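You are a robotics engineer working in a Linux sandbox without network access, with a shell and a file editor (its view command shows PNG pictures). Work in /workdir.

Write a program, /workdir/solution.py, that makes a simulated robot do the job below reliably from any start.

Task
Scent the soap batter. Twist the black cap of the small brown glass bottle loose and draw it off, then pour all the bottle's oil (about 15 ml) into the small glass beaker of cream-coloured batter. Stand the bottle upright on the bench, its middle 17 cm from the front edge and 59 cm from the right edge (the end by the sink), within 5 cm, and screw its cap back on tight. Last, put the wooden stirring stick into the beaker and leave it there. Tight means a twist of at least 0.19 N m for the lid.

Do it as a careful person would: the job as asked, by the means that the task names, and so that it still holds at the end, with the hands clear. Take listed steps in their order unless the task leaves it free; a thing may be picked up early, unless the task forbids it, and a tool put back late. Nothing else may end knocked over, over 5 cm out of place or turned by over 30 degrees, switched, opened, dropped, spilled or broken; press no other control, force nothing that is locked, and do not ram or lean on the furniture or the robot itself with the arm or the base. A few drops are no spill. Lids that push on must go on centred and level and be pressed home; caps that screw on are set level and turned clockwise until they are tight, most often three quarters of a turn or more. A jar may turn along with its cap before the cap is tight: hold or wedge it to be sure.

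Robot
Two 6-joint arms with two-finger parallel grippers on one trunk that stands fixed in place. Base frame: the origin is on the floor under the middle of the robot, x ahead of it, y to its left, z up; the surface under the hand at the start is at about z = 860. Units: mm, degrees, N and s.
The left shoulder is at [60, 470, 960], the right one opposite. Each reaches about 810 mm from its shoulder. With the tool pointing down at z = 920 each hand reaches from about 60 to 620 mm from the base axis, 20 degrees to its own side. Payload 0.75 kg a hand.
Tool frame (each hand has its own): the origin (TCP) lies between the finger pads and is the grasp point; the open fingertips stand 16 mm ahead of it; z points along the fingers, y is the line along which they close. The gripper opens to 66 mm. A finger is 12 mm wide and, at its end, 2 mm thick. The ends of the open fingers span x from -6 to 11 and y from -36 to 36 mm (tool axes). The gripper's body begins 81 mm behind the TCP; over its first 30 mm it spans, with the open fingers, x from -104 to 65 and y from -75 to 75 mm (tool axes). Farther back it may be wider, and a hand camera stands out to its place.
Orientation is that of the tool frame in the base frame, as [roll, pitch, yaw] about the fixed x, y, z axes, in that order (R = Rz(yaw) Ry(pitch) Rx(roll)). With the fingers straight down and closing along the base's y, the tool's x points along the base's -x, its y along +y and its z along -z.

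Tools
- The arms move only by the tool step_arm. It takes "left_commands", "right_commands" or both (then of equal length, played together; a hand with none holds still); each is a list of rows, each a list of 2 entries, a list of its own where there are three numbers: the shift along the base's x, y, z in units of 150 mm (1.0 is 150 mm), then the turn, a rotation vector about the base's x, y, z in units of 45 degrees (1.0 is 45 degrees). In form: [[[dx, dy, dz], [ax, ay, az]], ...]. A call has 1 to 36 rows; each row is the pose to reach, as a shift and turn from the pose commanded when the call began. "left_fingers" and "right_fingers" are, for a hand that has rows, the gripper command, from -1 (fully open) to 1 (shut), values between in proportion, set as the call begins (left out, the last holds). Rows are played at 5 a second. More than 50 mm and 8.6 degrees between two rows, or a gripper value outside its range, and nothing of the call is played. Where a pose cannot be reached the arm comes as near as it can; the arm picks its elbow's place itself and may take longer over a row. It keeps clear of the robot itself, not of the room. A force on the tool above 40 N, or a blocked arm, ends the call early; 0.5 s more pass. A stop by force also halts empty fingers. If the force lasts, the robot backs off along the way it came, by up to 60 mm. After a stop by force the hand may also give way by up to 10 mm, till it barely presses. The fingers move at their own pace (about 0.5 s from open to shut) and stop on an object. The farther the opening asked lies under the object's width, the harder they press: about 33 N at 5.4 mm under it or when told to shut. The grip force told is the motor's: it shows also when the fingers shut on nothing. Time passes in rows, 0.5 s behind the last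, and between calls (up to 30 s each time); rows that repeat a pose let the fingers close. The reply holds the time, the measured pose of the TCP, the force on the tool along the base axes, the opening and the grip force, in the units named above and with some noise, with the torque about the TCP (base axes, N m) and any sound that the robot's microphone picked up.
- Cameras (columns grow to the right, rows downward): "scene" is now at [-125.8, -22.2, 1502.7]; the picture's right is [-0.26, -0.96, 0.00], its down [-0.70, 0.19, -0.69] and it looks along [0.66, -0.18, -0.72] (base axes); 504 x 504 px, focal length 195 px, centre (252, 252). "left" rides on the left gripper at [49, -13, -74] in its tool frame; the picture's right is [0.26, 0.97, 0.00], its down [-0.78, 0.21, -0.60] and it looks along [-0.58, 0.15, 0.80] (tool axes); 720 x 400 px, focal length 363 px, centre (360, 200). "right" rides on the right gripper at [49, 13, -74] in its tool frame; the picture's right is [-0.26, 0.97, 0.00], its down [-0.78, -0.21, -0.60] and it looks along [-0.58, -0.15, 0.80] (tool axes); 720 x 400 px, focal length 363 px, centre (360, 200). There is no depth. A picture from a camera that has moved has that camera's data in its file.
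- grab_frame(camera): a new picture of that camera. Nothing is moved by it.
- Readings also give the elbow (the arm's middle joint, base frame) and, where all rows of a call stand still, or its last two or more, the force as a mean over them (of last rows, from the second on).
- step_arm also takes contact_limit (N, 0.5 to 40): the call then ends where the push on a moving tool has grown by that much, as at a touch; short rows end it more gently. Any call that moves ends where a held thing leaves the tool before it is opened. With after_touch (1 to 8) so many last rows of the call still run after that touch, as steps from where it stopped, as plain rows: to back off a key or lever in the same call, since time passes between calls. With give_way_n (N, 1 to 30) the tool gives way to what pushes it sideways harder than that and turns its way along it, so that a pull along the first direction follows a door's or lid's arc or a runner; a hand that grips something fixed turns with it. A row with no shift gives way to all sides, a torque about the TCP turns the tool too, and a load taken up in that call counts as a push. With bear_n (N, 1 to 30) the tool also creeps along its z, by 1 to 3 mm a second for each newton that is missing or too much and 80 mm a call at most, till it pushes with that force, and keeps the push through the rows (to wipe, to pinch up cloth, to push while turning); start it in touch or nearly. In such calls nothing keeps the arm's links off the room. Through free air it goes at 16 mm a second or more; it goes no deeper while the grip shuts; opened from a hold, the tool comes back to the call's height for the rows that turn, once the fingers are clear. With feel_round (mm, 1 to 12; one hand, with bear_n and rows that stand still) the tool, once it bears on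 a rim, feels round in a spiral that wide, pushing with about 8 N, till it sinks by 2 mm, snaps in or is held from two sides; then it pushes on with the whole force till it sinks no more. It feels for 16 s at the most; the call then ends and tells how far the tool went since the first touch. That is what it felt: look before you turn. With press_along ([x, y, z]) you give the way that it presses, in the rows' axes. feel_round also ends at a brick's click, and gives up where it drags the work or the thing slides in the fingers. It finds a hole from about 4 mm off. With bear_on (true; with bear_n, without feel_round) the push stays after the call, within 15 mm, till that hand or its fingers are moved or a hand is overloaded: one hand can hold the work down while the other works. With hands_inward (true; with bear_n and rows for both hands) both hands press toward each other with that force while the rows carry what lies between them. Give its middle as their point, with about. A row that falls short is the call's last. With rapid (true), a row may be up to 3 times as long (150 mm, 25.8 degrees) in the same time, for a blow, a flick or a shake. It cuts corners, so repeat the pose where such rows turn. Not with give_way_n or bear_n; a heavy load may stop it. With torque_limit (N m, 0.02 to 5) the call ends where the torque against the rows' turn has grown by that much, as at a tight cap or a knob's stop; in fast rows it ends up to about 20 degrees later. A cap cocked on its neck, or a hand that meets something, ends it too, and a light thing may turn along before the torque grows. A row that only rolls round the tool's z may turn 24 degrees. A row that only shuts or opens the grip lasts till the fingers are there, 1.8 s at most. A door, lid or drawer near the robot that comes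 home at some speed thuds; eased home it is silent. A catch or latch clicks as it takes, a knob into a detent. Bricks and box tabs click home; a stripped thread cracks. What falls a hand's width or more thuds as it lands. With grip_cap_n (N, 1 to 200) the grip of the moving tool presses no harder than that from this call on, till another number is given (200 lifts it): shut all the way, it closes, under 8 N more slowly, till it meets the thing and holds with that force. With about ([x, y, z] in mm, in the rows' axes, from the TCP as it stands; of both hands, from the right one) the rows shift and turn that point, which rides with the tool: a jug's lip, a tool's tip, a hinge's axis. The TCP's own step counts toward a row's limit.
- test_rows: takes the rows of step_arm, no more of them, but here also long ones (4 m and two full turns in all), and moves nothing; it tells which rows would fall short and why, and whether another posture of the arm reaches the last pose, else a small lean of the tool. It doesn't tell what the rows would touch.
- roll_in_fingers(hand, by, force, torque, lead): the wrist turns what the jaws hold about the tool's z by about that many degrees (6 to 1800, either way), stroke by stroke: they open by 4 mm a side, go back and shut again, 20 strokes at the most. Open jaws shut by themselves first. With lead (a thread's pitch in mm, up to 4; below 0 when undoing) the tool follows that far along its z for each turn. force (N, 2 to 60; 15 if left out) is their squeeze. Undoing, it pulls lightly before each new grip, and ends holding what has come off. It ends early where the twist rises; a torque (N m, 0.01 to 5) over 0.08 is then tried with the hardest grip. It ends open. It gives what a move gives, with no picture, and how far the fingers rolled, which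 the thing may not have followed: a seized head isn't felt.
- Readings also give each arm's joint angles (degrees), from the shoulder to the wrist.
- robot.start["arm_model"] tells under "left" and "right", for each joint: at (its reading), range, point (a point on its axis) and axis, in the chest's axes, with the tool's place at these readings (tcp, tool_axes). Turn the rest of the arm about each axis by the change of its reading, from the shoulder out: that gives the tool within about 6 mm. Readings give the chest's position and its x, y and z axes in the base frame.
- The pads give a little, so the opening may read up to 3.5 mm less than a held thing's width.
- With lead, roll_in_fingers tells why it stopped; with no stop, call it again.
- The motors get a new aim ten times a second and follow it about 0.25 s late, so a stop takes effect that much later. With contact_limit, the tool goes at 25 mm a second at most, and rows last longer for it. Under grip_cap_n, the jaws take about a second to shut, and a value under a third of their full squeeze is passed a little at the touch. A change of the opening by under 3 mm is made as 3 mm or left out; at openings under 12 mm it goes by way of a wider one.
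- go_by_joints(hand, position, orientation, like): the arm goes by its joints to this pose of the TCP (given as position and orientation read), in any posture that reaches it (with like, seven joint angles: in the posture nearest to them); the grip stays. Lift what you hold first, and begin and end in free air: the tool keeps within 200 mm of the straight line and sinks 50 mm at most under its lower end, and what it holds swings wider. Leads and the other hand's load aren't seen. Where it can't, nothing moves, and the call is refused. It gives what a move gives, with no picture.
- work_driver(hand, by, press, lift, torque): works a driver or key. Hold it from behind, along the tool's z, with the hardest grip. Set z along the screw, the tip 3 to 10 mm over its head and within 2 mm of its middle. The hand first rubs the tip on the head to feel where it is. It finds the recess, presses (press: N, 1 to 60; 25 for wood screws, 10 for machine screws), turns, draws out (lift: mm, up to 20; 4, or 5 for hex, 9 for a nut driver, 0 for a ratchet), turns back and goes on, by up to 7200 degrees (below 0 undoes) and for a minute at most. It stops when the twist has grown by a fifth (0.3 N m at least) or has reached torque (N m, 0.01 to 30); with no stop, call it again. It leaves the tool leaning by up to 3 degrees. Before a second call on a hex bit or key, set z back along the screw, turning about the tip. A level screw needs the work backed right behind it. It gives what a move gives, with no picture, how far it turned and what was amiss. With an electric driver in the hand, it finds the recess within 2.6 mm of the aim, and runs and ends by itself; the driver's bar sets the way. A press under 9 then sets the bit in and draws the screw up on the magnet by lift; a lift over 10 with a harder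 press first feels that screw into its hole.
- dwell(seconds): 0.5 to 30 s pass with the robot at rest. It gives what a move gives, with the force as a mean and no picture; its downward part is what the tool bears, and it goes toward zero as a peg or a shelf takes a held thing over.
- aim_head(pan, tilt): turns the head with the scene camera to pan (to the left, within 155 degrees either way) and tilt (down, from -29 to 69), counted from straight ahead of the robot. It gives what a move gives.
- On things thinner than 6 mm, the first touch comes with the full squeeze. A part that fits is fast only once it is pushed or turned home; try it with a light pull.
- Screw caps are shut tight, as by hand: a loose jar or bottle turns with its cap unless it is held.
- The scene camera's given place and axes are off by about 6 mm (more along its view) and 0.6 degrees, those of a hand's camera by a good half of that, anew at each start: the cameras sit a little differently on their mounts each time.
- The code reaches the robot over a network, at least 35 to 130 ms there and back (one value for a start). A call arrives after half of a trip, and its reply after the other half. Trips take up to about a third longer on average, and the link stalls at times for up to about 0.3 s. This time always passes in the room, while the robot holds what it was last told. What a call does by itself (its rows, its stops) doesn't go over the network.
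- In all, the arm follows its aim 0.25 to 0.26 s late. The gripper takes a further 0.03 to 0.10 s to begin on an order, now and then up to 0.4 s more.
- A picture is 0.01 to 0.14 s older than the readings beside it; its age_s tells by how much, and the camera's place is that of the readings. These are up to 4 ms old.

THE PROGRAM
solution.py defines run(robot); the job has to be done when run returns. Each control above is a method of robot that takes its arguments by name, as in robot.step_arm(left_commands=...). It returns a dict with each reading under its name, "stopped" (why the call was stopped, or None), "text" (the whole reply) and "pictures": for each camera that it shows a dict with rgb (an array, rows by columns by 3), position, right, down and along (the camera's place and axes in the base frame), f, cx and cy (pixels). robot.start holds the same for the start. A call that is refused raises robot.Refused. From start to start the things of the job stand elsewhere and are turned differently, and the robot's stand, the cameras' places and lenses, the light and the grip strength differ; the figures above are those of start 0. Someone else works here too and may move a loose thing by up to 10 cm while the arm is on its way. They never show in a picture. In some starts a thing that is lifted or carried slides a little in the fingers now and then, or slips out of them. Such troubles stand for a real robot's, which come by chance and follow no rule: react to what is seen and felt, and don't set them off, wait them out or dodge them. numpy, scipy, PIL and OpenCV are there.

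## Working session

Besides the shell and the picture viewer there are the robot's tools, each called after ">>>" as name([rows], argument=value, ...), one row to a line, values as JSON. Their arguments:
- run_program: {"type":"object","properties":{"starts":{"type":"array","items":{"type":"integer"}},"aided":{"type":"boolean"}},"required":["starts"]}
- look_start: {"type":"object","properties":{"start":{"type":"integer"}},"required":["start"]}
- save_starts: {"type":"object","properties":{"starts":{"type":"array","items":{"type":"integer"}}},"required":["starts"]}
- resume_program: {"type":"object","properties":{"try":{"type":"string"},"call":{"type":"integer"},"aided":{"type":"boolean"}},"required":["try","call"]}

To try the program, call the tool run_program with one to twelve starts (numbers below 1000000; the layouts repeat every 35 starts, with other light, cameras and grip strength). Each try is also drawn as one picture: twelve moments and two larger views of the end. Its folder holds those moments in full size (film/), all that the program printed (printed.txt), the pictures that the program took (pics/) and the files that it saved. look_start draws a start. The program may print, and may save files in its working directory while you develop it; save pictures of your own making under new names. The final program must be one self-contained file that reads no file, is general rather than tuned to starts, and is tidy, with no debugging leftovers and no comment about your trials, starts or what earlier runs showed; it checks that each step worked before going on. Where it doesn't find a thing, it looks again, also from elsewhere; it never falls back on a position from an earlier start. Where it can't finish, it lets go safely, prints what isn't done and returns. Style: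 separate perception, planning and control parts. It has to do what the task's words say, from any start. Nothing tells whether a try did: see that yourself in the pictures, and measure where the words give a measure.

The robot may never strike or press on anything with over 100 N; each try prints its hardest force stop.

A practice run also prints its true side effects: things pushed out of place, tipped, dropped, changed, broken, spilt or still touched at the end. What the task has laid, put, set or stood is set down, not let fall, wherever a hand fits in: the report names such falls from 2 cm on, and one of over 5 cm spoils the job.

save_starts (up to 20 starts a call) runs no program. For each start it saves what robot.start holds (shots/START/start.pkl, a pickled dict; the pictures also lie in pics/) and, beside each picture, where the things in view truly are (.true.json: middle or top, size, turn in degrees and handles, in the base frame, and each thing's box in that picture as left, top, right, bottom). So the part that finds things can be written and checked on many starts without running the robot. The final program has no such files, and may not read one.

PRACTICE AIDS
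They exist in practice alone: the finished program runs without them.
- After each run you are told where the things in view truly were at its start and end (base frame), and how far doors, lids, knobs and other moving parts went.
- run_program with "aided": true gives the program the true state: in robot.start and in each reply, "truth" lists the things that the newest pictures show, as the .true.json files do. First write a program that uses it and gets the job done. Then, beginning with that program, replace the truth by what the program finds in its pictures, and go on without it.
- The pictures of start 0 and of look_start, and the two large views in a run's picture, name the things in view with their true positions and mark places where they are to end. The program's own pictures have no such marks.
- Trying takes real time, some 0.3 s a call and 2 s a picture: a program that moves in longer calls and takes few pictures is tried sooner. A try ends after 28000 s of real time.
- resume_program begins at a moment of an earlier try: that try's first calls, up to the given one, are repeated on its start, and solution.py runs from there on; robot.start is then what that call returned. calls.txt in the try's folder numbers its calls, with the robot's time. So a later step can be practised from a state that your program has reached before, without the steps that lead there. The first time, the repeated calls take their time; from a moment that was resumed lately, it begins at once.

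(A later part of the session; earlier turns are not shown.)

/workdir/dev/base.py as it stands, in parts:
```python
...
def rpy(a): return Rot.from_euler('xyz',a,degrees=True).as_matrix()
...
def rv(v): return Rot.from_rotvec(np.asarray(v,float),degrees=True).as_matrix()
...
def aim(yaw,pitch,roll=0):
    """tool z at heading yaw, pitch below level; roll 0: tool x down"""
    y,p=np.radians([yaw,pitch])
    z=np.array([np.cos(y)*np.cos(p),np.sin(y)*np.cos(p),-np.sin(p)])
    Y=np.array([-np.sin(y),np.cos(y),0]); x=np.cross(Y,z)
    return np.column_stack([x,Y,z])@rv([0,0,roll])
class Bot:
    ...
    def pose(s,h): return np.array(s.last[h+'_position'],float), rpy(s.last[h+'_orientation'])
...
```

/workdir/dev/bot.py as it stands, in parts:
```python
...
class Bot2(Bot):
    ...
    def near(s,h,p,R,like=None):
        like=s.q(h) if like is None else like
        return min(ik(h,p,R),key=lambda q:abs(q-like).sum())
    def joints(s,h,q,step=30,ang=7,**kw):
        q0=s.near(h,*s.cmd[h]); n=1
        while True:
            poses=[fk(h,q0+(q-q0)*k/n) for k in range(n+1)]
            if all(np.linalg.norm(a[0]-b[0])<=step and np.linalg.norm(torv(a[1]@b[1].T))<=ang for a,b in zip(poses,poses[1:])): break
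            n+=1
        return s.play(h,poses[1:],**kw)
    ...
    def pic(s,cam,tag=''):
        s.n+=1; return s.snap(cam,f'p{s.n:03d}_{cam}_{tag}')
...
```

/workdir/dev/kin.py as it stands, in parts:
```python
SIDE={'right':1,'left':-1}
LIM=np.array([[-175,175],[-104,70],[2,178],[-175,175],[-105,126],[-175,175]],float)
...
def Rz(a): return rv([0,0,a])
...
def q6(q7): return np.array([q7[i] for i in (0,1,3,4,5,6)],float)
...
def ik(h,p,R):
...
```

```bash
cd /workdir; cat > dev/truepose.py <<'E'
import glob,json,pickle,numpy as np,sys
from scipy.optimize import least_squares
exec(open('/workdir/dev/base.py').read()); exec(open('/workdir/dev/kin.py').read())
np.set_printoptions(precision=1,suppress=True,linewidth=150)
A=np.linspace(0,2*np.pi,48,endpoint=False)
def ring(r,z): return np.c_[r*np.cos(A),r*np.sin(A),0*A+z]
def rbox(a,b,r,z): return np.c_[r*np.cos(A)+(a/2-r)*np.sign(np.cos(A+1e-6)),r*np.sin(A)+(b/2-r)*np.sign(np.sin(A+1e-6)),0*A+z]
def shape(t):
    n=t['name']
    if 'tare' in n: return ring(9,1)+t['centre']
    if 'size' not in t or 'centre' not in t or t.get('tilt',0)>1: return None
    a,b,c=t['size']
    if n=='lid': P=np.r_[ring(12,-9),ring(12,8),ring(11,9)]
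    elif n=='oil dropper bottle': P=np.r_[ring(14.5,-40),ring(16,-38),ring(16,8),ring(10,25)]
    elif n=='kitchen scale': P=np.r_[rbox(a,b,18,-7),rbox(a,b,18,9)]
    elif 'soap bar' in n: P=np.r_[rbox(a,b,2,-c/2),rbox(a,b,2,c/2)]
    elif n=='soap mould': P=np.r_[rbox(a-6,b-6,9,-c/2),rbox(a,b,11,c/2-1)]
    elif n=='stirring stick': P=np.r_[rbox(a,b,1,-20),rbox(a,b,1,c/2)]
    elif n=='batch card': P=rbox(a,b,0,0)
    elif n=='tool pot': P=np.r_[ring(a/2-3,-c/2),ring(a/2,c/2)]
    else: return None
    return P@Rz(t['yaw']).T+t['centre']
def cam(pic): return np.array(pic['position'],float),np.column_stack([pic['right'],pic['down'],pic['along']])
def fit(pic,truth):
    c,R=cam(pic); obs=[]
    for t in truth:
        P=shape(t)
        if P is not None and 'box' in t: obs.append((t['name'],P,np.array(t['box'],float)))
    def res(x,full=False):
        out=[]
        for n,P,b in obs:
            X=(P-c-x[:3])@(rv(x[3:])@R); u=X[:,:2]/X[:,2:]*pic['f']+[pic['cx'],pic['cy']]
            r=np.r_[u.min(0),u.max(0)]-b; ok=np.array([b[0]>0,b[1]>0,b[2]<719,b[3]<399])
            out.append(r*ok)
        if full: return [(o[0][:8],r) for o,r in zip(obs,out)]
        return np.r_[np.concatenate(out+[[]]),x[:3]/20,x[3:]/5]
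    x=np.zeros(6)
    for sc in (8,3,1): x=least_squares(res,x,loss='cauchy',f_scale=sc).x
    return x,res(x,True)
if __name__=='__main__':
  for d in sys.argv[1:]:
    print(d)
    for f in sorted(glob.glob(d+'/p*.pkl')):
        D=pickle.load(open(f,'rb')); h=D['cam']
        if h=='scene': continue
        x,r=fit(D['pic'],D['truth']); c,R=cam(D['pic']); p=np.array(D[h+'_position'])
        dt=x[:3]+(rv(x[3:])-np.eye(3))@(p-c)
        rr=np.concatenate([a for _,a in r]+[[]])
        print(f[-16:-4],'q',q6(D[h+'_joint angles']).round(),'dTCP',dt,'rot',x[3:],'inl',((abs(rr)<1.5)&(rr!=0)).sum(),'/',(rr!=0).sum())
E
python3 dev/truepose.py runs/005_start0 runs/005_start1 runs/005_start2
```

```text
runs/005_start0
0/p001_left_ q [ 51.  15.  57.   0. 107.  51.] dTCP [0. 0. 0.] rot [0. 0. 0.] inl 0 / 0
0/p002_left_ q [51. 14. 75.  0. 92. 51.] dTCP [0. 0. 0.] rot [0. 0. 0.] inl 0 / 0
0/p003_left_ q [51. 14. 86.  0. 81. 51.] dTCP [0. 0. 0.] rot [0. 0. 0.] inl 0 / 0
0/p004_left_ q [51. 14. 86. -0. 80. 86.] dTCP [0. 0. 0.] rot [0. 0. 0.] inl 0 / 0
0/p005_left_ q [50. 14. 86.  1. 81. -5.] dTCP [0. 0. 0.] rot [0. 0. 0.] inl 0 / 0
0/p006_left_ q [ 50.  14.  85.   0.  83. -94.] dTCP [0. 0. 0.] rot [0. 0. 0.] inl 0 / 0
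0/p007_left_ q [50. 14. 85.  1. 82. -6.] dTCP [0. 0. 0.] rot [0. 0. 0.] inl 0 / 0
0/p008_left_ q [ 38.  -1.  79.   0. 103.  37.] dTCP [0. 0. 0.] rot [0. 0. 0.] inl 0 / 0
/p009_right_ q [  82.   25.   68.  -43.   59. -118.] dTCP [0. 0. 0.] rot [0. 0. 0.] inl 0 / 0
/p010_right_ q [  82.   25.   80.  -52.   49. -105.] dTCP [0. 0. 0.] rot [0. 0. 0.] inl 0 / 0
/p011_right_ q [  79.   32.   76.  -52.   45. -106.] dTCP [0. 0. 0.] rot [0. 0. 0.] inl 0 / 0
/p012_right_ q [  78.   37.   71.  -51.   44. -108.] dTCP [0. 0. 0.] rot [0. 0. 0.] inl 0 / 0
0/p013_left_ q [ 38.  -1.  79.   0. 103.  37.] dTCP [0. 0. 0.] rot [0. 0. 0.] inl 0 / 0
/p015_right_ q [  52.   11.   93.  -38.   26. -136.] dTCP [0. 0. 0.] rot [0. 0. 0.] inl 0 / 0
/p016_right_ q [ 29.  11.  96. -77.  28. -93.] dTCP [0. 0. 0.] rot [0. 0. 0.] inl 0 / 0
/p017_right_ q [ 22.  19.  93. -87.  12. -89.] dTCP [0. 0. 0.] rot [0. 0. 0.] inl 0 / 0
runs/005_start1
1/p001_left_ q [ 51.  15.  58.   0. 107.  51.] dTCP [0. 0. 0.] rot [0. 0. 0.] inl 0 / 0
1/p002_left_ q [51. 14. 76.  0. 92. 51.] dTCP [0. 0. 0.] rot [0. 0. 0.] inl 0 / 0
1/p003_left_ q [51. 14. 86.  0. 81. 51.] dTCP [0. 0. 0.] rot [0. 0. 0.] inl 0 / 0
1/p004_left_ q [51. 14. 86. -0. 81. 86.] dTCP [0. 0. 0.] rot [0. 0. 0.] inl 0 / 0
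1/p005_left_ q [50. 14. 86.  1. 81. -4.] dTCP [0. 0. 0.] rot [0. 0. 0.] inl 0 / 0
1/p006_left_ q [ 50.  14.  85.   1.  83. -94.] dTCP [0. 0. 0.] rot [0. 0. 0.] inl 0 / 0
1/p007_left_ q [50. 14. 85.  1. 82. -5.] dTCP [0. 0. 0.] rot [0. 0. 0.] inl 0 / 0
1/p008_left_ q [ 38.  -1.  79.   0. 103.  38.] dTCP [0. 0. 0.] rot [0. 0. 0.] inl 0 / 0
/p009_right_ q [  82.   25.   68.  -44.   59. -118.] dTCP [0. 0. 0.] rot [0. 0. 0.] inl 0 / 0
/p010_right_ q [  83.   25.   80.  -51.   49. -105.] dTCP [0. 0. 0.] rot [0. 0. 0.] inl 0 / 0
/p011_right_ q [  79.   33.   75.  -52.   46. -107.] dTCP [0. 0. 0.] rot [0. 0. 0.] inl 0 / 0
/p012_right_ q [  78.   37.   71.  -51.   44. -108.] dTCP [0. 0. 0.] rot [0. 0. 0.] inl 0 / 0
1/p013_left_ q [ 38.  -1.  79.   0. 104.  38.] dTCP [0. 0. 0.] rot [0. 0. 0.] inl 0 / 0
/p015_right_ q [  52.   11.   92.  -38.   26. -136.] dTCP [0. 0. 0.] rot [0. 0. 0.] inl 0 / 0
/p016_right_ q [ 29.  10.  96. -75.  28. -96.] dTCP [0. 0. 0.] rot [0. 0. 0.] inl 0 / 0
/p017_right_ q [ 22.  19.  93. -87.  12. -89.] dTCP [0. 0. 0.] rot [0. 0. 0.] inl 0 / 0
runs/005_start2
2/p001_left_ q [ 51.  17.  57.   0. 108.  51.] dTCP [0. 0. 0.] rot [0. 0. 0.] inl 0 / 0
2/p002_left_ q [51. 14. 75.  0. 92. 51.] dTCP [0. 0. 0.] rot [0. 0. 0.] inl 0 / 0
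2/p003_left_ q [51. 14. 86.  0. 81. 51.] dTCP [0. 0. 0.] rot [0. 0. 0.] inl 0 / 0
2/p004_left_ q [51. 14. 86. -0. 81. 86.] dTCP [0. 0. 0.] rot [0. 0. 0.] inl 0 / 0
2/p005_left_ q [50. 14. 86.  1. 82. -5.] dTCP [0. 0. 0.] rot [0. 0. 0.] inl 0 / 0
2/p006_left_ q [ 50.  14.  84.   1.  83. -94.] dTCP [0. 0. 0.] rot [0. 0. 0.] inl 0 / 0
2/p007_left_ q [50. 14. 85.  1. 82. -5.] dTCP [0. 0. 0.] rot [0. 0. 0.] inl 0 / 0
2/p008_left_ q [ 38.  -1.  79.   0. 103.  37.] dTCP [0. 0. 0.] rot [0. 0. 0.] inl 0 / 0
/p009_right_ q [  82.   23.   68.  -43.   58. -118.] dTCP [0. 0. 0.] rot [0. 0. 0.] inl 0 / 0
/p010_right_ q [  82.   25.   80.  -51.   49. -106.] dTCP [0. 0. 0.] rot [0. 0. 0.] inl 0 / 0
/p011_right_ q [  79.   32.   76.  -51.   45. -107.] dTCP [0. 0. 0.] rot [0. 0. 0.] inl 0 / 0
/p012_right_ q [  78.   37.   71.  -51.   44. -108.] dTCP [0. 0. 0.] rot [0. 0. 0.] inl 0 / 0
2/p013_left_ q [ 37.  -1.  79.   0. 103.  37.] dTCP [0. 0. 0.] rot [0. 0. 0.] inl 0 / 0
/p015_right_ q [  52.   10.   93.  -38.   26. -136.] dTCP [0. 0. 0.] rot [0. 0. 0.] inl 0 / 0
/p016_right_ q [ 29.  10.  96. -77.  28. -94.] dTCP [0. 0. 0.] rot [0. 0. 0.] inl 0 / 0
/p017_right_ q [ 22.  19.  93. -89.  12. -87.] dTCP [0. 0. 0.] rot [0. 0. 0.] inl 0 / 0
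```

```bash
cd /workdir; python3 -c "
import pickle
D=pickle.load(open('runs/005_start0/p003_left_.pkl','rb')); print(D['truth'][:3]); print({k:v for k,v in D['pic'].items() if k!='rgb'})"; cat runs/005_start0/pics/006_left.json
```

```text
[{'name': 'oil dropper bottle', 'centre': [330.0, 140.0, 900.0], 'size': [32.0, 32.0, 80.0], 'yaw': -60.0, 'tilt': 0, 'foot_top_z': [860.0, 940.0]}, {'name': 'batter beaker', 'centre': [485.0, -28.0, 907.0], 'size': [75.0, 71.0, 95.0], 'yaw': 55.0, 'tilt': 0, 'foot_top_z': [860.0, 955.0]}, {'name': 'soap bench', 'top': [675.0, 550.0, 860.0], 'size': [2120.0, 930.0], 'yaw': -90.0}]
{'position': array([ 280.8,  127.9, 1059.9]), 'right': array([-0.2585,  0.9659,  0.0103]), 'down': array([0.7795, 0.2024, 0.5928]), 'along': array([ 0.5705,  0.1613, -0.8054]), 'f': 363.0, 'cx': 360.0, 'cy': 200.0, 'age_s': 0.04}
{"position": [280.8, 127.9, 1059.9], "right": [-0.2585, 0.9659, 0.0103], "down": [0.7795, 0.2024, 0.5928], "along": [0.5705, 0.1613, -0.8054], "f": 363.0, "cx": 360.0, "cy": 200.0, "age_s": 0.04}
```

```bash
cd /workdir; cat > dev/t3.py <<'E'
import sys; sys.path.insert(0,'dev')
from truepose import *
for h in ('left','right'):
  for s in range(0,35,2):
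    D=pickle.load(open(f'shots/{s}/start.pkl','rb')); pic=D['pictures'][h]; T=json.load(open(f'shots/{s}/pics/000_{h}.true.json'))['things']
    x,r=fit(pic,T); c,R=cam(pic); p=np.array(D[h+'_position']); dt=x[:3]+(rv(x[3:])-np.eye(3))@(p-c); rr=np.concatenate([a for _,a in r]+[[]])
    print(s,h,'dcam',x[:3],'dTCP',dt,'rot',x[3:],'inl',((abs(rr)<1.5)&(rr!=0)).sum(),'/',(rr!=0).sum())
E
python3 dev/t3.py
```

```text
0 left dcam [-0.4 -8.4  6.3] dTCP [-0.8 -4.4  6.9] rot [ 1.7 -0.2  2.1] inl 12 / 15
2 left dcam [-3.3 -6.5 -1.1] dTCP [ 0.1 -1.1  2.5] rot [ 3.5 -3.   1.1] inl 15 / 19
4 left dcam [ 6.6 -0.1  5.6] dTCP [2.4 0.1 3.1] rot [-0.8  2.9  1.6] inl 11 / 12
6 left dcam [8.7 5.2 5.6] dTCP [5.4 4.4 3.4] rot [-0.7  2.5  0.2] inl 17 / 20
8 left dcam [-5.5 -6.   3.6] dTCP [-4.2 -5.6  4.6] rot [-1.9 -1.7  3.3] inl 11 / 12
10 left dcam [-5.7  4.8 13.9] dTCP [-10.1   3.   10.9] rot [-1.1  3.5 -0.5] inl 11 / 12
12 left dcam [ 3.1 -7.   4.5] dTCP [ 4.6 -1.   6.8] rot [ 2.9 -1.8  2.6] inl 15 / 22
14 left dcam [-2.8  2.9 16.9] dTCP [-3.8  2.  16.1] rot [-0.6  0.9 -0.2] inl 11 / 12
16 left dcam [ 0.9 -2.3  3.1] dTCP [ 0.6 -1.6  3.1] rot [0.3 0.1 0.5] inl 11 / 12
18 left dcam [-9.3 -5.8  3.2] dTCP [-9.6 -9.8  2.4] rot [-3.   0.2 -0.1] inl 11 / 12
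20 left dcam [ 2.7 -4.4 -0.1] dTCP [ 4.3 -3.7  1.1] rot [ 0.5 -1.2 -0. ] inl 17 / 20
22 left dcam [ 4.8  4.  -1.6] dTCP [ 1.5  7.6 -2.9] rot [1.1 2.  2.7] inl 20 / 26
24 left dcam [4.5 4.7 1.2] dTCP [ 0.8  2.  -1.6] rot [-2.1  2.8  0.2] inl 11 / 12
26 left dcam [ 2.9 -2.8  2.9] dTCP [ 1.9 -6.9  1.6] rot [-1.4  1.2 -2.6] inl 11 / 12
28 left dcam [ 4.4  2.3 -2.2] dTCP [7.  7.7 0.8] rot [ 3.5 -2.3  1.2] inl 15 / 19
30 left dcam [-5.5 -3.7  5.5] dTCP [-3.1 -6.8  6.7] rot [ 0.4 -1.3 -4.3] inl 15 / 20
32 left dcam [-4.6 -3.8  7.8] dTCP [-4.3 -7.4  7.4] rot [-0.8  0.3 -3. ] inl 11 / 12
34 left dcam [4.2 4.2 6.4] dTCP [0.9 5.7 4.7] rot [0.2 2.2 1.6] inl 11 / 12
0 right dcam [ -8.8  -0.3 -16.3] dTCP [ -6.   -1.1 -14.2] rot [-0.4 -2.3 -0.2] inl 9 / 13
2 right dcam [-4.8  8.8 -0.9] dTCP [-3.7  6.   0.4] rot [-1.3 -1.1 -1.4] inl 11 / 16
4 right dcam [ 1.3 -0.4 -5.5] dTCP [-0.1 -3.1 -5.9] rot [-1.6  1.  -0.8] inl 4 / 4
6 right dcam [-105.9  -80.3   82.1] dTCP [-105.2  -73.6   81.7] rot [ 5.  -0.5  0.4] inl 4 / 4
8 right dcam [-6.6 22.4  8.1] dTCP [-8.4 21.8  7. ] rot [ 2.   0.7 -3.8] inl 10 / 13
10 right dcam [-14.3 -11.9 -10.3] dTCP [-13.1  -7.7 -10.1] rot [ 2.8 -0.8  0.7] inl 9 / 14
12 right dcam [-4.5 11.8 -0.7] dTCP [-4.9 11.2 -0.8] rot [-0.2  0.2 -0.4] inl 10 / 13
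14 right dcam [-5.8  4.   2.3] dTCP [-8.2  7.5  0.2] rot [2.6 1.9 0.1] inl 11 / 14
16 right dcam [-22.6 -14.1  -0. ] dTCP [-20.6  -3.7   0.2] rot [ 6.4 -1.3  2.4] inl 10 / 15
18 right dcam [ -3.2  -4.3 191.8] dTCP [-19.3  -6.2 183.9] rot [ 0.  11.3 -2.7] inl 4 / 4
20 right dcam [-2.5  3.  -4.8] dTCP [ 0.1  0.5 -2.5] rot [-0.9 -2.4 -1.5] inl 9 / 17
22 right dcam [-6.2 11.7 -4.8] dTCP [-6.2  9.1 -4.3] rot [-1.  -0.4 -1.7] inl 11 / 16
24 right dcam [ -5.1   6.  -10.7] dTCP [-3.4  5.8 -9.5] rot [ 0.9 -1.6 -1.5] inl 9 / 12
26 right dcam [-15.    3.4 -12.8] dTCP [-9.   4.4 -8.7] rot [-0.4 -4.5  1.6] inl 10 / 12
28 right dcam [-16.7   3.2 -15.3] dTCP [-12.4   5.3 -12.7] rot [ 1.5 -3.4  0.2] inl 7 / 7
30 right dcam [-0.5  3.3  0.3] dTCP [-1.4  2.2 -0.1] rot [ 0.8  0.2 -2.6] inl 11 / 18
32 right dcam [-11.3  15.6   4.4] dTCP [-13.1  11.4   4.1] rot [ 0.1  0.3 -5.4] inl 10 / 12
34 right dcam [-8.3  6.9 -8.2] dTCP [-8.2  3.4 -7.5] rot [-0.1 -0.8 -4. ] inl 9 / 12
```

```bash
cd /workdir; cat > dev/bmap.py <<'E'
import sys; sys.path.insert(0,'/workdir/dev')
from truepose import *
from scipy.sparse import lil_matrix
# bench frame = base frame of start 0
X0,X1,Y0,Y1,RES=150,800,-560,640,1.0
GX,GY=np.meshgrid(np.arange(X0,X1,RES),np.arange(Y0,Y1,RES),indexing='ij')
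def proj(pic,c,R,P):
    X=(P-c)@R; return X[...,:2]/np.maximum(X[...,2:],1)*pic['f']+[pic['cx']-.5,pic['cy']-.5],X[...,2]
def prep(pic):
    im=pic['rgb'].astype(np.float32)+4; L=np.log(im)
    rb=L[...,0]-L[...,2]; rg=L[...,0]-L[...,1]; g=L.mean(2)
    gm=np.percentile(g,70)
    ok=(cv2.medianBlur(g,5)>gm-0.6)&(cv2.GaussianBlur(rb,(0,0),2)>0.12)
    e=cv2.morphologyEx(cv2.medianBlur(cv2.medianBlur(g,5),5),cv2.MORPH_GRADIENT,np.ones((3,3)))>0.07
    ok=cv2.erode((ok&~e).astype(np.uint8),np.ones((9,9)))
    return (L[...,1]+L[...,2])/2,ok
def rect(pic,c,R):
    if 'prep' not in pic: pic['prep']=prep(pic)
    g,ok=pic['prep']; u,d=proj(pic,c,R,np.dstack([GX,GY,GX*0+860])); u=u.astype(np.float32)
    m=cv2.remap(ok,u[...,0],u[...,1],cv2.INTER_NEAREST)*(d>50)*(GX>214)*(GY>-505); m=m.astype(np.float32)
    r=cv2.remap(cv2.GaussianBlur(g,(0,0),0.7),u[...,0],u[...,1],cv2.INTER_LINEAR)
    hp=(cv2.GaussianBlur(r*m,(0,0),0.8)/(cv2.GaussianBlur(m,(0,0),0.8)+1e-6)-cv2.GaussianBlur(r*m,(0,0),4)/(cv2.GaussianBlur(m,(0,0),4)+1e-6))*m
    return np.clip(hp,-.06,.06).astype(np.float32),m,np.maximum(d,150)
H=12
def corners(M,W):
    k=cv2.goodFeaturesToTrack(M,1500,0.01,12,mask=cv2.erode((W>0).astype(np.uint8),np.ones((2*H+1,)*2)),blockSize=13)
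    return k[:,0,::-1].astype(int)
def match(M,K,r,m,S,thr=0.55):
    out=[]; me=cv2.erode(m,np.ones((2*H-5,)*2))
    for n,(i,j) in enumerate(K):
        if not me[i,j] or i<H+S or j<H+S or i+H+S>=r.shape[0] or j+H+S>=r.shape[1]: continue
        s=cv2.matchTemplate(r[i-H-S:i+H+S+1,j-H-S:j+H+S+1],M[i-H:i+H+1,j-H:j+H+1],cv2.TM_CCOEFF_NORMED)
        a,b=np.unravel_index(s.argmax(),s.shape)
        if s[a,b]<thr or a in(0,2*S) or b in (0,2*S): continue
        da=.5*(s[a-1,b]-s[a+1,b])/(s[a-1,b]-2*s[a,b]+s[a+1,b]); db=.5*(s[a,b-1]-s[a,b+1])/(s[a,b-1]-2*s[a,b]+s[a,b+1])
        out.append((n,X0+(i+a-S+da)*RES,Y0+(j+b-S+db)*RES))
    return np.array(out).reshape(-1,3)
def locate(pic,c0,R_0,M,K,KP,x=None,passes=(30,6,3)):
    x=np.zeros(6) if x is None else x
    for S in passes:
        c,R=c0+x[:3],rv(x[3:])@R_0; r,m,_=rect(pic,c,R); o=match(M,K,r,m,S)
        if len(o)<6: return x,np.zeros(0,int),np.zeros((0,2))
        idx=o[:,0].astype(int); u,_=proj(pic,c,R,np.c_[o[:,1:],o[:,0]*0+860]); P=np.c_[KP[idx],idx*0+860]
        if S>10:
            _,inl=cv2.estimateAffine2D(KP[idx].astype(np.float32),o[:,1:].astype(np.float32),ransacReprojThreshold=3,maxIters=5000)
            inl=inl[:,0]>0; idx,u,P=idx[inl],u[inl],P[inl]
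        f=lambda x:np.r_[(proj(pic,c0+x[:3],rv(x[3:])@R_0,P)[0]-u).ravel(),x[:3]/40,x[3:]/12]
        for sc in (3,0.7): x=least_squares(f,x,loss='cauchy',f_scale=sc).x
        good=np.linalg.norm(f(x)[:-6].reshape(-1,2),axis=1)<2
    return x,idx[good],u[good]
def offset(truth):
    for t in truth:
        if t['name']=='stirring stick': return np.array([t['centre'][0]-720,t['centre'][1]+280,0])
if __name__=='__main__':
    I=[]
    for s in range(35):
        D=pickle.load(open(f'shots/{s}/start.pkl','rb')); off=offset(json.load(open(f'shots/{s}/pics/000_scene.true.json'))['things'])
        for h in SIDE:
            pic=D['pictures'][h]; T=json.load(open(f'shots/{s}/pics/000_{h}.true.json'))['things']; c,R=cam(pic)
            x,r=fit(pic,T) if D[h+'_position'][1]>-300 else (np.zeros(6),None)
            I.append(dict(pic=pic,c=c-off,R=R,x=x,T=T,off=off,name=(s,h)))
    for f in sorted(glob.glob('runs/005_start*/p*_[lr]*.pkl')):
        D=pickle.load(open(f,'rb')); c,R=cam(D['pic']); I.append(dict(pic=D['pic'],c=c,R=R,x=np.zeros(6),T=[],off=0,name=f))
    S=GX*0.; W=GX*0.
    def add(im):
        global S,W
        r,m,d=rect(im['pic'],im['c']+im['x'][:3],rv(im['x'][3:])@im['R']); w=m*(300/d)**2; S+=r*w; W+=w
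    add(I[2*22+1])
    order=[2*22]+[k for k in range(len(I)) if k!=44 and k!=45]
    for n,k in enumerate(order):
        M=(S/(W+1e-6)).astype(np.float32); K=corners(M,W); KP=K*RES+[X0,Y0]; im=I[k]
        x,idx,u=locate(im['pic'],im['c'],im['R'],M,K,KP,im['x'])
        if len(idx)>=14: im['x']=x; add(im)
    for it in range(2):
        M=(S/(W+1e-6)).astype(np.float32); K=corners(M,W*(W>1.5)); KP=K*RES+[X0,Y0]
        for im in I: im['x'],im['idx'],im['u']=locate(im['pic'],im['c'],im['R'],M,K,KP,im['x'],(25,4) if it==0 else (4,))
        J=[im for im in I if len(im['idx'])>=12]; print(len(J),len(I),np.median([len(im['idx']) for im in J]),flush=True)
        for im in J: im['bx']=[(shape(t)-im['off'],np.array(t['box'],float)) for t in im['T'] if 'box' in t and shape(t) is not None and t['name'] in('lid','kitchen scale tare button','kitchen scale','fresh calendula soap bar','fresh juniper soap bar','batch card','soap mould')]
        def res1(im,x,L):
            c,R=im['c']+x[:3],rv(x[3:])@im['R']; o=[(proj(im['pic'],c,R,np.c_[L,L[:,0]*0+860])[0]-im['u']).ravel(),x[:3]/15,x[3:]/6]
            for P,b in im['bx']:
                u=proj(im['pic'],c,R,P)[0]+.5; o.append((np.r_[u.min(0),u.max(0)]-b)*[b[0]>0,b[1]>0,b[2]<719,b[3]<399]*0.7)
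            return np.concatenate(o)
        import scipy.sparse as sp, scipy.sparse.linalg as sl
        L=KP.astype(float).copy(); nJ=len(J)
        for gn in range(12):
            rows=[];cols=[];vals=[];rs=[];o=0
            for a,im in enumerate(J):
                Li=L[im['idx']]; r=res1(im,im['x'],Li); w=1/np.sqrt(1+(r/0.8)**2); n=len(Li)
                for k in range(6):
                    d=np.zeros(6); d[k]=1e-3; rows+=list(o+np.arange(len(r))); cols+=[6*a+k]*len(r); vals+=list((res1(im,im['x']+d,Li)-r)*1e3*w)
                for k in range(2):
                    d=np.zeros(2); d[k]=1e-3; rows+=list(o+np.arange(2*n)); cols+=list(np.repeat(6*nJ+2*im['idx']+k,2)); vals+=list(((res1(im,im['x'],Li+d)-r)*1e3*w)[:2*n])
                rs.append(r*w); o+=len(r)
            Jm=sp.csr_matrix((vals,(rows,cols)),shape=(o,6*nJ+L.size)); r=np.concatenate(rs)
            dx=-sl.spsolve((Jm.T@Jm+1e-4*sp.eye(Jm.shape[1])).tocsc(),Jm.T@r)
            for a,im in enumerate(J): im['x']=im['x']+dx[6*a:6*a+6]
            L+=dx[6*nJ:].reshape(-1,2)
        print('rms',r.std(),abs(dx).max(),flush=True)
        S=GX*0.; W=GX*0.
        for im in J: add(im)
    M=(S/(W+1e-6)).astype(np.float32); K=corners(M,W*(W>1.0))
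    pickle.dump((M,K,K*RES+[X0,Y0]),open('dev/map.pkl','wb')); cv2.imwrite('v/a.png',np.clip(128+M*2500,0,255).astype(np.uint8)[::-1,::-1])
    pickle.dump([(im['name'],im['x'],len(im['idx'])) for im in J],open('dev/startposes.pkl','wb'))
E
time python3 dev/bmap.py
```

```text
111 118 85.0
rms 0.22827341647698293 0.020862871292965775
111 118 85.0
rms 0.22556607998136513 0.07625410409035357
real	1m34.406s
user	1m28.017s
sys	0m9.774s
```

View /workdir/v/a.png

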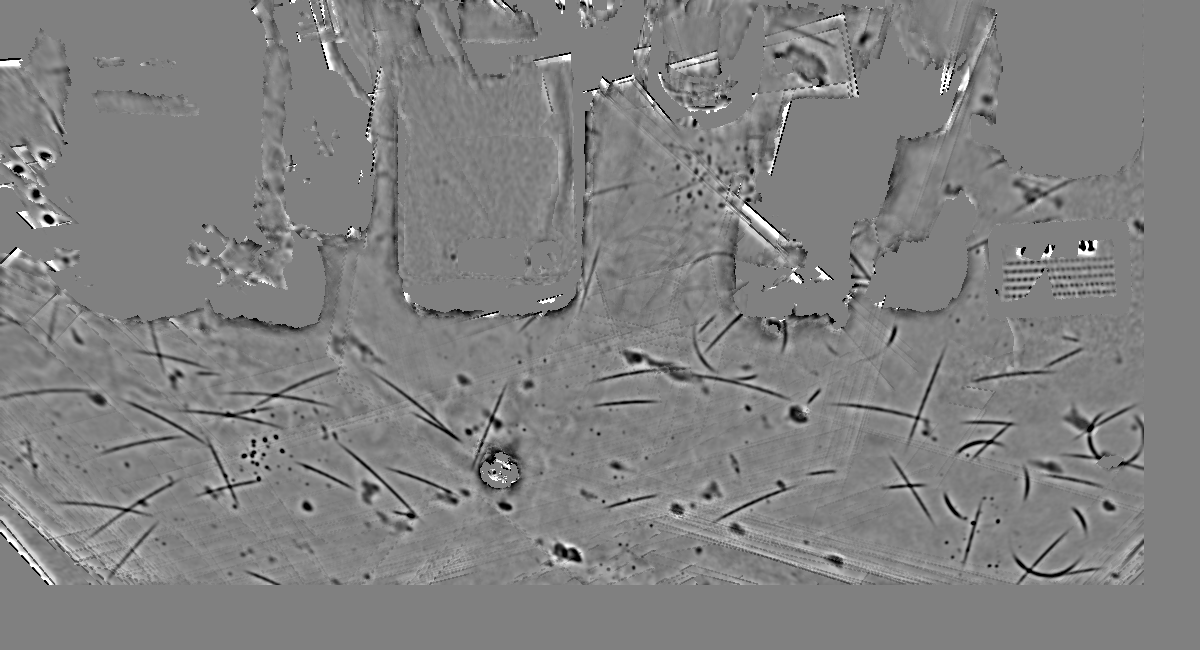

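```bash
cd /workdir; cat > dev/t4.py <<'E'
import sys; sys.path.insert(0,'dev')
from truepose import *
P=pickle.load(open('dev/startposes.pkl','rb'))
A={'left':[],'right':[]}
for name,x,n in P:
    if isinstance(name,tuple):
        s,h=name; D=pickle.load(open(f'shots/{s}/start.pkl','rb')); pic=D['pictures'][h]
    else: D=pickle.load(open(name,'rb')); h=D['cam']; pic=D['pic']
    c,R=cam(pic); p=np.array(D[h+'_position']); dt=x[:3]+(rv(x[3:])-np.eye(3))@(p-c); T=rpy(D[h+'_orientation'])
    if isinstance(name,tuple):
        A[h].append(np.r_[dt,x[3:]])
        if s>2: continue
    print(str(name)[-17:],n,'q',q6(D[h+'_joint angles']).round(),'dTCP',dt,'rot',x[3:],'| tool',dt@T,x[3:]@T)
for h in A: print(h,np.mean(A[h],0),np.std(A[h],0)); print(np.corrcoef(np.array(A[h]).T))
E
python3 dev/t4.py
```

```text
(0, 'right') 88 q [ 61.  30.  25.   0. 126.  60.] dTCP [ 6.3 -6.1 -3.5] rot [-0.6  0.2  1. ] | tool [-6.3 -6.1  3.5] [ 0.6  0.2 -1. ]
(0, 'left') 127 q [ 60.  14.  52.   0. 115.  60.] dTCP [ 0.1 -2.6  2.5] rot [ 1.4 -0.3  2.1] | tool [-0.1 -2.6 -2.6] [-1.4 -0.3 -2.1]
(1, 'right') 100 q [ 61.  30.  25.   0. 126.  61.] dTCP [ 5.2 -8.5  0.2] rot [ 0.6  3.1 -0.9] | tool [-5.3 -8.5 -0.1] [-0.6  3.1  0.8]
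(1, 'left') 123 q [ 50.  11.  56.   0. 114.  50.] dTCP [2.  2.3 2.9] rot [ 1.8  0.5 -0.5] | tool [-2.   2.3 -2.9] [-1.8  0.4  0.5]
(2, 'right') 74 q [ 60.  22.  39.   0. 120.  60.] dTCP [ 1.9 -5.8  4.9] rot [ 0.  -0.1 -0.2] | tool [-1.8 -5.9 -4.8] [-0.  -0.1  0.2]
(2, 'left') 101 q [ 60.  16.  48.   0. 116.  60.] dTCP [ 0.7 -0.3 -0.3] rot [ 3.3 -3.1  1.2] | tool [-0.7 -0.3  0.3] [-3.3 -3.1 -1.2]
t0/p001_left_.pkl 98 q [ 51.  15.  57.   0. 107.  51.] dTCP [-1.7 -2.2  2.2] rot [ 1.5 -0.5  1.9] | tool [ 1.7 -2.3 -2.2] [-1.5 -0.5 -1.9]
t0/p002_left_.pkl 60 q [51. 14. 75.  0. 92. 51.] dTCP [-1.1 -2.2  2.2] rot [ 1.6 -0.4  1.5] | tool [ 1.1 -2.2 -2.2] [-1.6 -0.4 -1.6]
t0/p003_left_.pkl 22 q [51. 14. 86.  0. 81. 51.] dTCP [-0.5 -2.6  1.9] rot [ 1.7 -0.2  1.3] | tool [ 0.5 -2.6 -1.9] [-1.7 -0.2 -1.3]
t0/p004_left_.pkl 35 q [51. 14. 86. -0. 80. 86.] dTCP [ 1.6 -3.5  2. ] rot [ 1.3 -0.3  1.1] | tool [ 0.6 -3.7 -2. ] [-0.8 -1.  -1.1]
t0/p005_left_.pkl 43 q [50. 14. 86.  1. 81. -5.] dTCP [-2.6  1.9  2. ] rot [ 1.9 -0.9  1.2] | tool [ 3.1 -1.  -2. ] [-1.8  1.  -1.3]
t0/p006_left_.pkl 24 q [ 50.  14.  85.   0.  83. -94.] dTCP [2.8 6.4 2.3] rot [ 1.3 -1.5  1.2] | tool [ 5.9 -3.7 -2.3] [ 0.2  1.9 -1.3]
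t0/p007_left_.pkl 40 q [50. 14. 85.  1. 82. -6.] dTCP [-2.4  2.4  2. ] rot [ 1.8 -0.9  1.2] | tool [ 3.4 -0.7 -1.9] [-1.7  1.  -1.3]
t0/p008_left_.pkl 83 q [ 38.  -1.  79.   0. 103.  37.] dTCP [-1.6 -1.2  2.1] rot [ 1.8 -0.2  1.8] | tool [ 1.7 -1.2 -2. ] [-1.7 -0.2 -1.8]
0/p009_right_.pkl 92 q [  82.   25.   68.  -43.   59. -118.] dTCP [ 4.6  0.7 -1.4] rot [-1.1 -1.3  0.4] | tool [1.6 1.9 4.2] [-0.7  0.5 -1.5]
0/p010_right_.pkl 48 q [  82.   25.   80.  -52.   49. -105.] dTCP [ 3.7  2.  -1.3] rot [-1.  -1.7  0.7] | tool [1.7 0.4 4.1] [-0.6  0.8 -1.8]
0/p011_right_.pkl 42 q [  79.   32.   76.  -52.   45. -106.] dTCP [ 3.6  2.6 -1.2] rot [-1.1 -1.6  0.7] | tool [ 1.8 -0.1  4.2] [-0.6  0.7 -1.8]
0/p012_right_.pkl 30 q [  78.   37.   71.  -51.   44. -108.] dTCP [ 3.3  2.5 -1.4] rot [-1.1 -1.5  0.8] | tool [ 1.6 -0.3  4.1] [-0.6  0.7 -1.9]
t0/p013_left_.pkl 84 q [ 38.  -1.  79.   0. 103.  37.] dTCP [-2.2 -1.4  2. ] rot [ 1.8 -0.3  1.8] | tool [ 2.2 -1.4 -2. ] [-1.8 -0.3 -1.8]
0/p015_right_.pkl 33 q [  52.   11.   93.  -38.   26. -136.] dTCP [ 3.5  2.3 -5.9] rot [-1.7 -1.2  0.6] | tool [-2.6 -0.1  6.8] [-0.6  0.  -2.1]
t1/p001_left_.pkl 103 q [ 51.  15.  58.   0. 107.  51.] dTCP [1.4 2.9 4.2] rot [ 1.8  0.3 -0.5] | tool [-1.4  2.9 -4.3] [-1.8  0.3  0.6]
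t1/p002_left_.pkl 63 q [51. 14. 76.  0. 92. 51.] dTCP [2.4 2.2 3.4] rot [ 1.8  0.4 -0.8] | tool [-2.4  2.3 -3.4] [-1.8  0.4  0.8]
t1/p003_left_.pkl 36 q [51. 14. 86.  0. 81. 51.] dTCP [2.  1.8 3.3] rot [ 1.9  0.5 -1. ] | tool [-2.   1.8 -3.3] [-1.9  0.5  1. ]
t1/p004_left_.pkl 40 q [51. 14. 86. -0. 81. 86.] dTCP [3.6 1.3 2.6] rot [ 2.   0.2 -1.4] | tool [-3.7 -0.9 -2.6] [-1.7 -1.   1.4]
t1/p005_left_.pkl 47 q [50. 14. 86.  1. 81. -4.] dTCP [0.3 4.4 2.7] rot [ 1.6  0.7 -0.8] | tool [ 3.5  2.8 -2.7] [-0.3  1.8  0.7]
t1/p006_left_.pkl 22 q [ 50.  14.  85.   1.  83. -94.] dTCP [2.8 8.3 3. ] rot [ 1.9  1.  -0.7] | tool [ 7.1 -5.2 -2.9] [2.1 0.3 0.7]
t1/p007_left_.pkl 47 q [50. 14. 85.  1. 82. -5.] dTCP [-0.4  4.4  3. ] rot [ 1.6  0.8 -1.5] | tool [ 3.9  2.1 -3. ] [-0.3  1.8  1.4]
t1/p008_left_.pkl 97 q [ 38.  -1.  79.   0. 103.  38.] dTCP [0.8 1.7 2.4] rot [ 1.7  0.8 -0.8] | tool [-0.7  1.7 -2.4] [-1.7  0.8  0.8]
1/p009_right_.pkl 86 q [  82.   25.   68.  -44.   59. -118.] dTCP [  5.3 -10.9 -10.6] rot [ 0.9  4.1 -3.5] | tool [-9.4 11.6  6. ] [-0.6 -3.   4.4]
1/p010_right_.pkl 47 q [  83.   25.   80.  -51.   49. -105.] dTCP [  7.2 -12.   -9.6] rot [ 0.9  3.6 -4. ] | tool [-8.  13.9  5.7] [-1.4 -2.6  4.7]
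1/p011_right_.pkl 34 q [  79.   33.   75.  -52.   46. -107.] dTCP [  7.4 -13.1  -9.1] rot [ 1.   3.7 -4.1] | tool [-8.1 14.8  5.1] [-1.3 -2.6  4.8]
1/p012_right_.pkl 25 q [  78.   37.   71.  -51.   44. -108.] dTCP [  7.7 -12.9  -9.1] rot [ 1.   3.8 -4.1] | tool [-7.8 14.8  5.4] [-1.2 -2.7  4.9]
t1/p013_left_.pkl 96 q [ 38.  -1.  79.   0. 104.  38.] dTCP [1.8 2.  2.9] rot [ 1.7  0.9 -0.6] | tool [-1.7  2.  -2.9] [-1.7  0.9  0.6]
1/p015_right_.pkl 55 q [  52.   11.   92.  -38.   26. -136.] dTCP [  4.6 -10.8  -8.8] rot [ 2.5  3.8 -3.6] | tool [-8.8 11.3  3.1] [-0.6 -1.8  5.5]
t2/p001_left_.pkl 79 q [ 51.  17.  57.   0. 108.  51.] dTCP [-0.3  0.9  0.9] rot [ 3.8 -3.   0.5] | tool [ 0.3  0.9 -0.8] [-3.7 -3.  -0.6]
t2/p002_left_.pkl 59 q [51. 14. 75.  0. 92. 51.] dTCP [1.4 2.6 0.6] rot [ 3.9 -3.  -0.7] | tool [-1.4  2.6 -0.6] [-3.9 -3.1  0.6]
t2/p003_left_.pkl 36 q [51. 14. 86.  0. 81. 51.] dTCP [2.2 2.6 1.2] rot [ 3.9 -2.8 -1.5] | tool [-2.2  2.6 -1.2] [-3.9 -2.9  1.4]
t2/p004_left_.pkl 27 q [51. 14. 86. -0. 81. 86.] dTCP [1.2 0.7 0. ] rot [ 3.8 -2.9 -1.6] | tool [-1.4 -0.1  0. ] [-1.5 -4.6  1.6]
t2/p005_left_.pkl 33 q [50. 14. 86.  1. 82. -5.] dTCP [5.  5.1 1.2] rot [ 3.9 -2.8 -1.4] | tool [ 1.3  7.  -1.3] [-4.6  1.7  1.3]
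t2/p006_left_.pkl 20 q [ 50.  14.  84.   1.  83. -94.] dTCP [10.6  2.1  0.7] rot [ 3.7 -2.8 -1.2] | tool [ 9.8  4.4 -1. ] [1.4 4.4 1.1]
t2/p007_left_.pkl 30 q [50. 14. 85.  1. 82. -5.] dTCP [4.7 5.1 0.5] rot [ 3.8 -2.9 -1.6] | tool [ 1.5  6.8 -0.6] [-4.6  1.5  1.5]
t2/p008_left_.pkl 72 q [ 38.  -1.  79.   0. 103.  37.] dTCP [0.3 3.  0.7] rot [ 4.4 -2.3 -0.1] | tool [-0.3  3.  -0.7] [-4.5 -2.2 -0. ]
2/p009_right_.pkl 107 q [  82.   23.   68.  -43.   58. -118.] dTCP [-6.   2.4  4.5] rot [ 0.  -0.3 -0.3] | tool [ 1.2 -5.2 -5.7] [-0.3  0.3  0.1]
2/p010_right_.pkl 49 q [  82.   25.   80.  -51.   49. -106.] dTCP [-6.8  3.4  4.4] rot [-0.1 -0.5  0. ] | tool [ 1.1 -6.6 -5.7] [-0.2  0.3 -0.3]
2/p011_right_.pkl 35 q [  79.   32.   76.  -51.   45. -107.] dTCP [-7.4  3.5  3.9] rot [-0.2 -0.7  0. ] | tool [ 0.4 -6.9 -5.9] [-0.3  0.5 -0.4]
2/p012_right_.pkl 30 q [  78.   37.   71.  -51.   44. -108.] dTCP [-7.   3.4  3.7] rot [-0.2 -0.4  0.1] | tool [ 0.5 -6.6 -5.5] [-0.2  0.2 -0.4]
t2/p013_left_.pkl 75 q [ 37.  -1.  79.   0. 103.  37.] dTCP [0.3 4.  1.4] rot [ 4.3 -2.3  0.1] | tool [-0.3  4.  -1.4] [-4.3 -2.2 -0.2]
2/p015_right_.pkl 43 q [  52.   10.   93.  -38.   26. -136.] dTCP [-6.7  3.5  2.4] rot [-0.4 -0.3  0. ] | tool [ 0.1 -6.6 -4.4] [-0.2 -0.  -0.4]
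left [ 0.8  0.1  1.2  0.5 -0.1 -0.3] [4.1 4.8 4.1 1.7 1.9 2.3]
[[ 1.   0.3 -0.5  0.5 -0.2  0.1]
 [ 0.3  1.   0.1  0.3  0.5 -0. ]
 [-0.5  0.1  1.  -0.1  0.2 -0.2]
 [ 0.5  0.3 -0.1  1.  -0.6  0.2]
 [-0.2  0.5  0.2 -0.6  1.  -0.3]
 [ 0.1 -0.  -0.2  0.2 -0.3  1. ]]
right [-0.4 -0.5  1.   0.2  0.1 -0.8] [3.3 3.7 3.6 1.6 1.5 2.2]
[[ 1.  -0.6 -0.6 -0.4 -0.   0.1]
 [-0.6  1.  -0.   0.2 -0.6 -0.1]
 [-0.6 -0.   1.   0.4  0.3 -0. ]
 [-0.4  0.2  0.4  1.   0.4  0.3]
 [-0.  -0.6  0.3  0.4  1.   0.2]
 [ 0.1 -0.1 -0.   0.3  0.2  1. ]]
```

```bash
cd /workdir; cat > dev/e4.py <<'E'
def run(robot):
    b=Bot2(robot); log=[]
    rng=np.random.default_rng(int(abs(b.last['left_position'][1]*10)))
    for h in SIDE:
        p,R=b.pose(h); R=aim(0,90); robot.go_by_joints(hand=h,position=list(p+[0,0,5]),orientation=[180,0,180],like=b.last[h+'_joint angles']); b.cmd[h]=(p+[0,0,5],R)
    def visit(h,p,R,pic=True):
        s=ik(h,p,R)
        if not s or (s[0]<LIM[:,0]+5).any() or (s[0]>LIM[:,1]-5).any() or s[0][4]<12: print('skip',h,p); return
        q=s[0]; q0=b.near(h,*b.cmd[h]); b.joints(h,q); log.append((h,q0,q,b.q(h)))
        if pic: b.pic(h)
    visit('right',[300,-350,1130],aim(0,90))
    for k in range(12):
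        visit('left',[rng.uniform(280,420),rng.uniform(20,220),rng.uniform(1020,1120)],aim(rng.uniform(-90,40),90)@rv([*rng.uniform(-20,20,2),0]))
    visit('left',[300,350,1130],aim(0,90))
    for k in range(10):
        visit('right',[rng.uniform(330,480),rng.uniform(-150,120),rng.uniform(1070,1130)],aim(rng.uniform(10,40),rng.uniform(25,50),180+rng.uniform(-20,20)))
    for k in range(4):
        visit('right',[rng.uniform(500,640),rng.uniform(-330,-200),rng.uniform(1080,1130)],aim(rng.uniform(-10,5),rng.uniform(25,40),180+rng.uniform(-20,20)))
    visit('right',[400,-100,1100],aim(20,50,180))
    for k in range(6):
        visit('right',[rng.uniform(300,380),rng.uniform(-200,0),rng.uniform(1050,1100)],aim(rng.uniform(0,30),rng.uniform(65,80),rng.uniform(-70,30)))
    pickle.dump(log,open('joints.pkl','wb'))
E
cat dev/base.py dev/kin.py dev/bot.py dev/e4.py > solution.py
```

```text
(no output)
```

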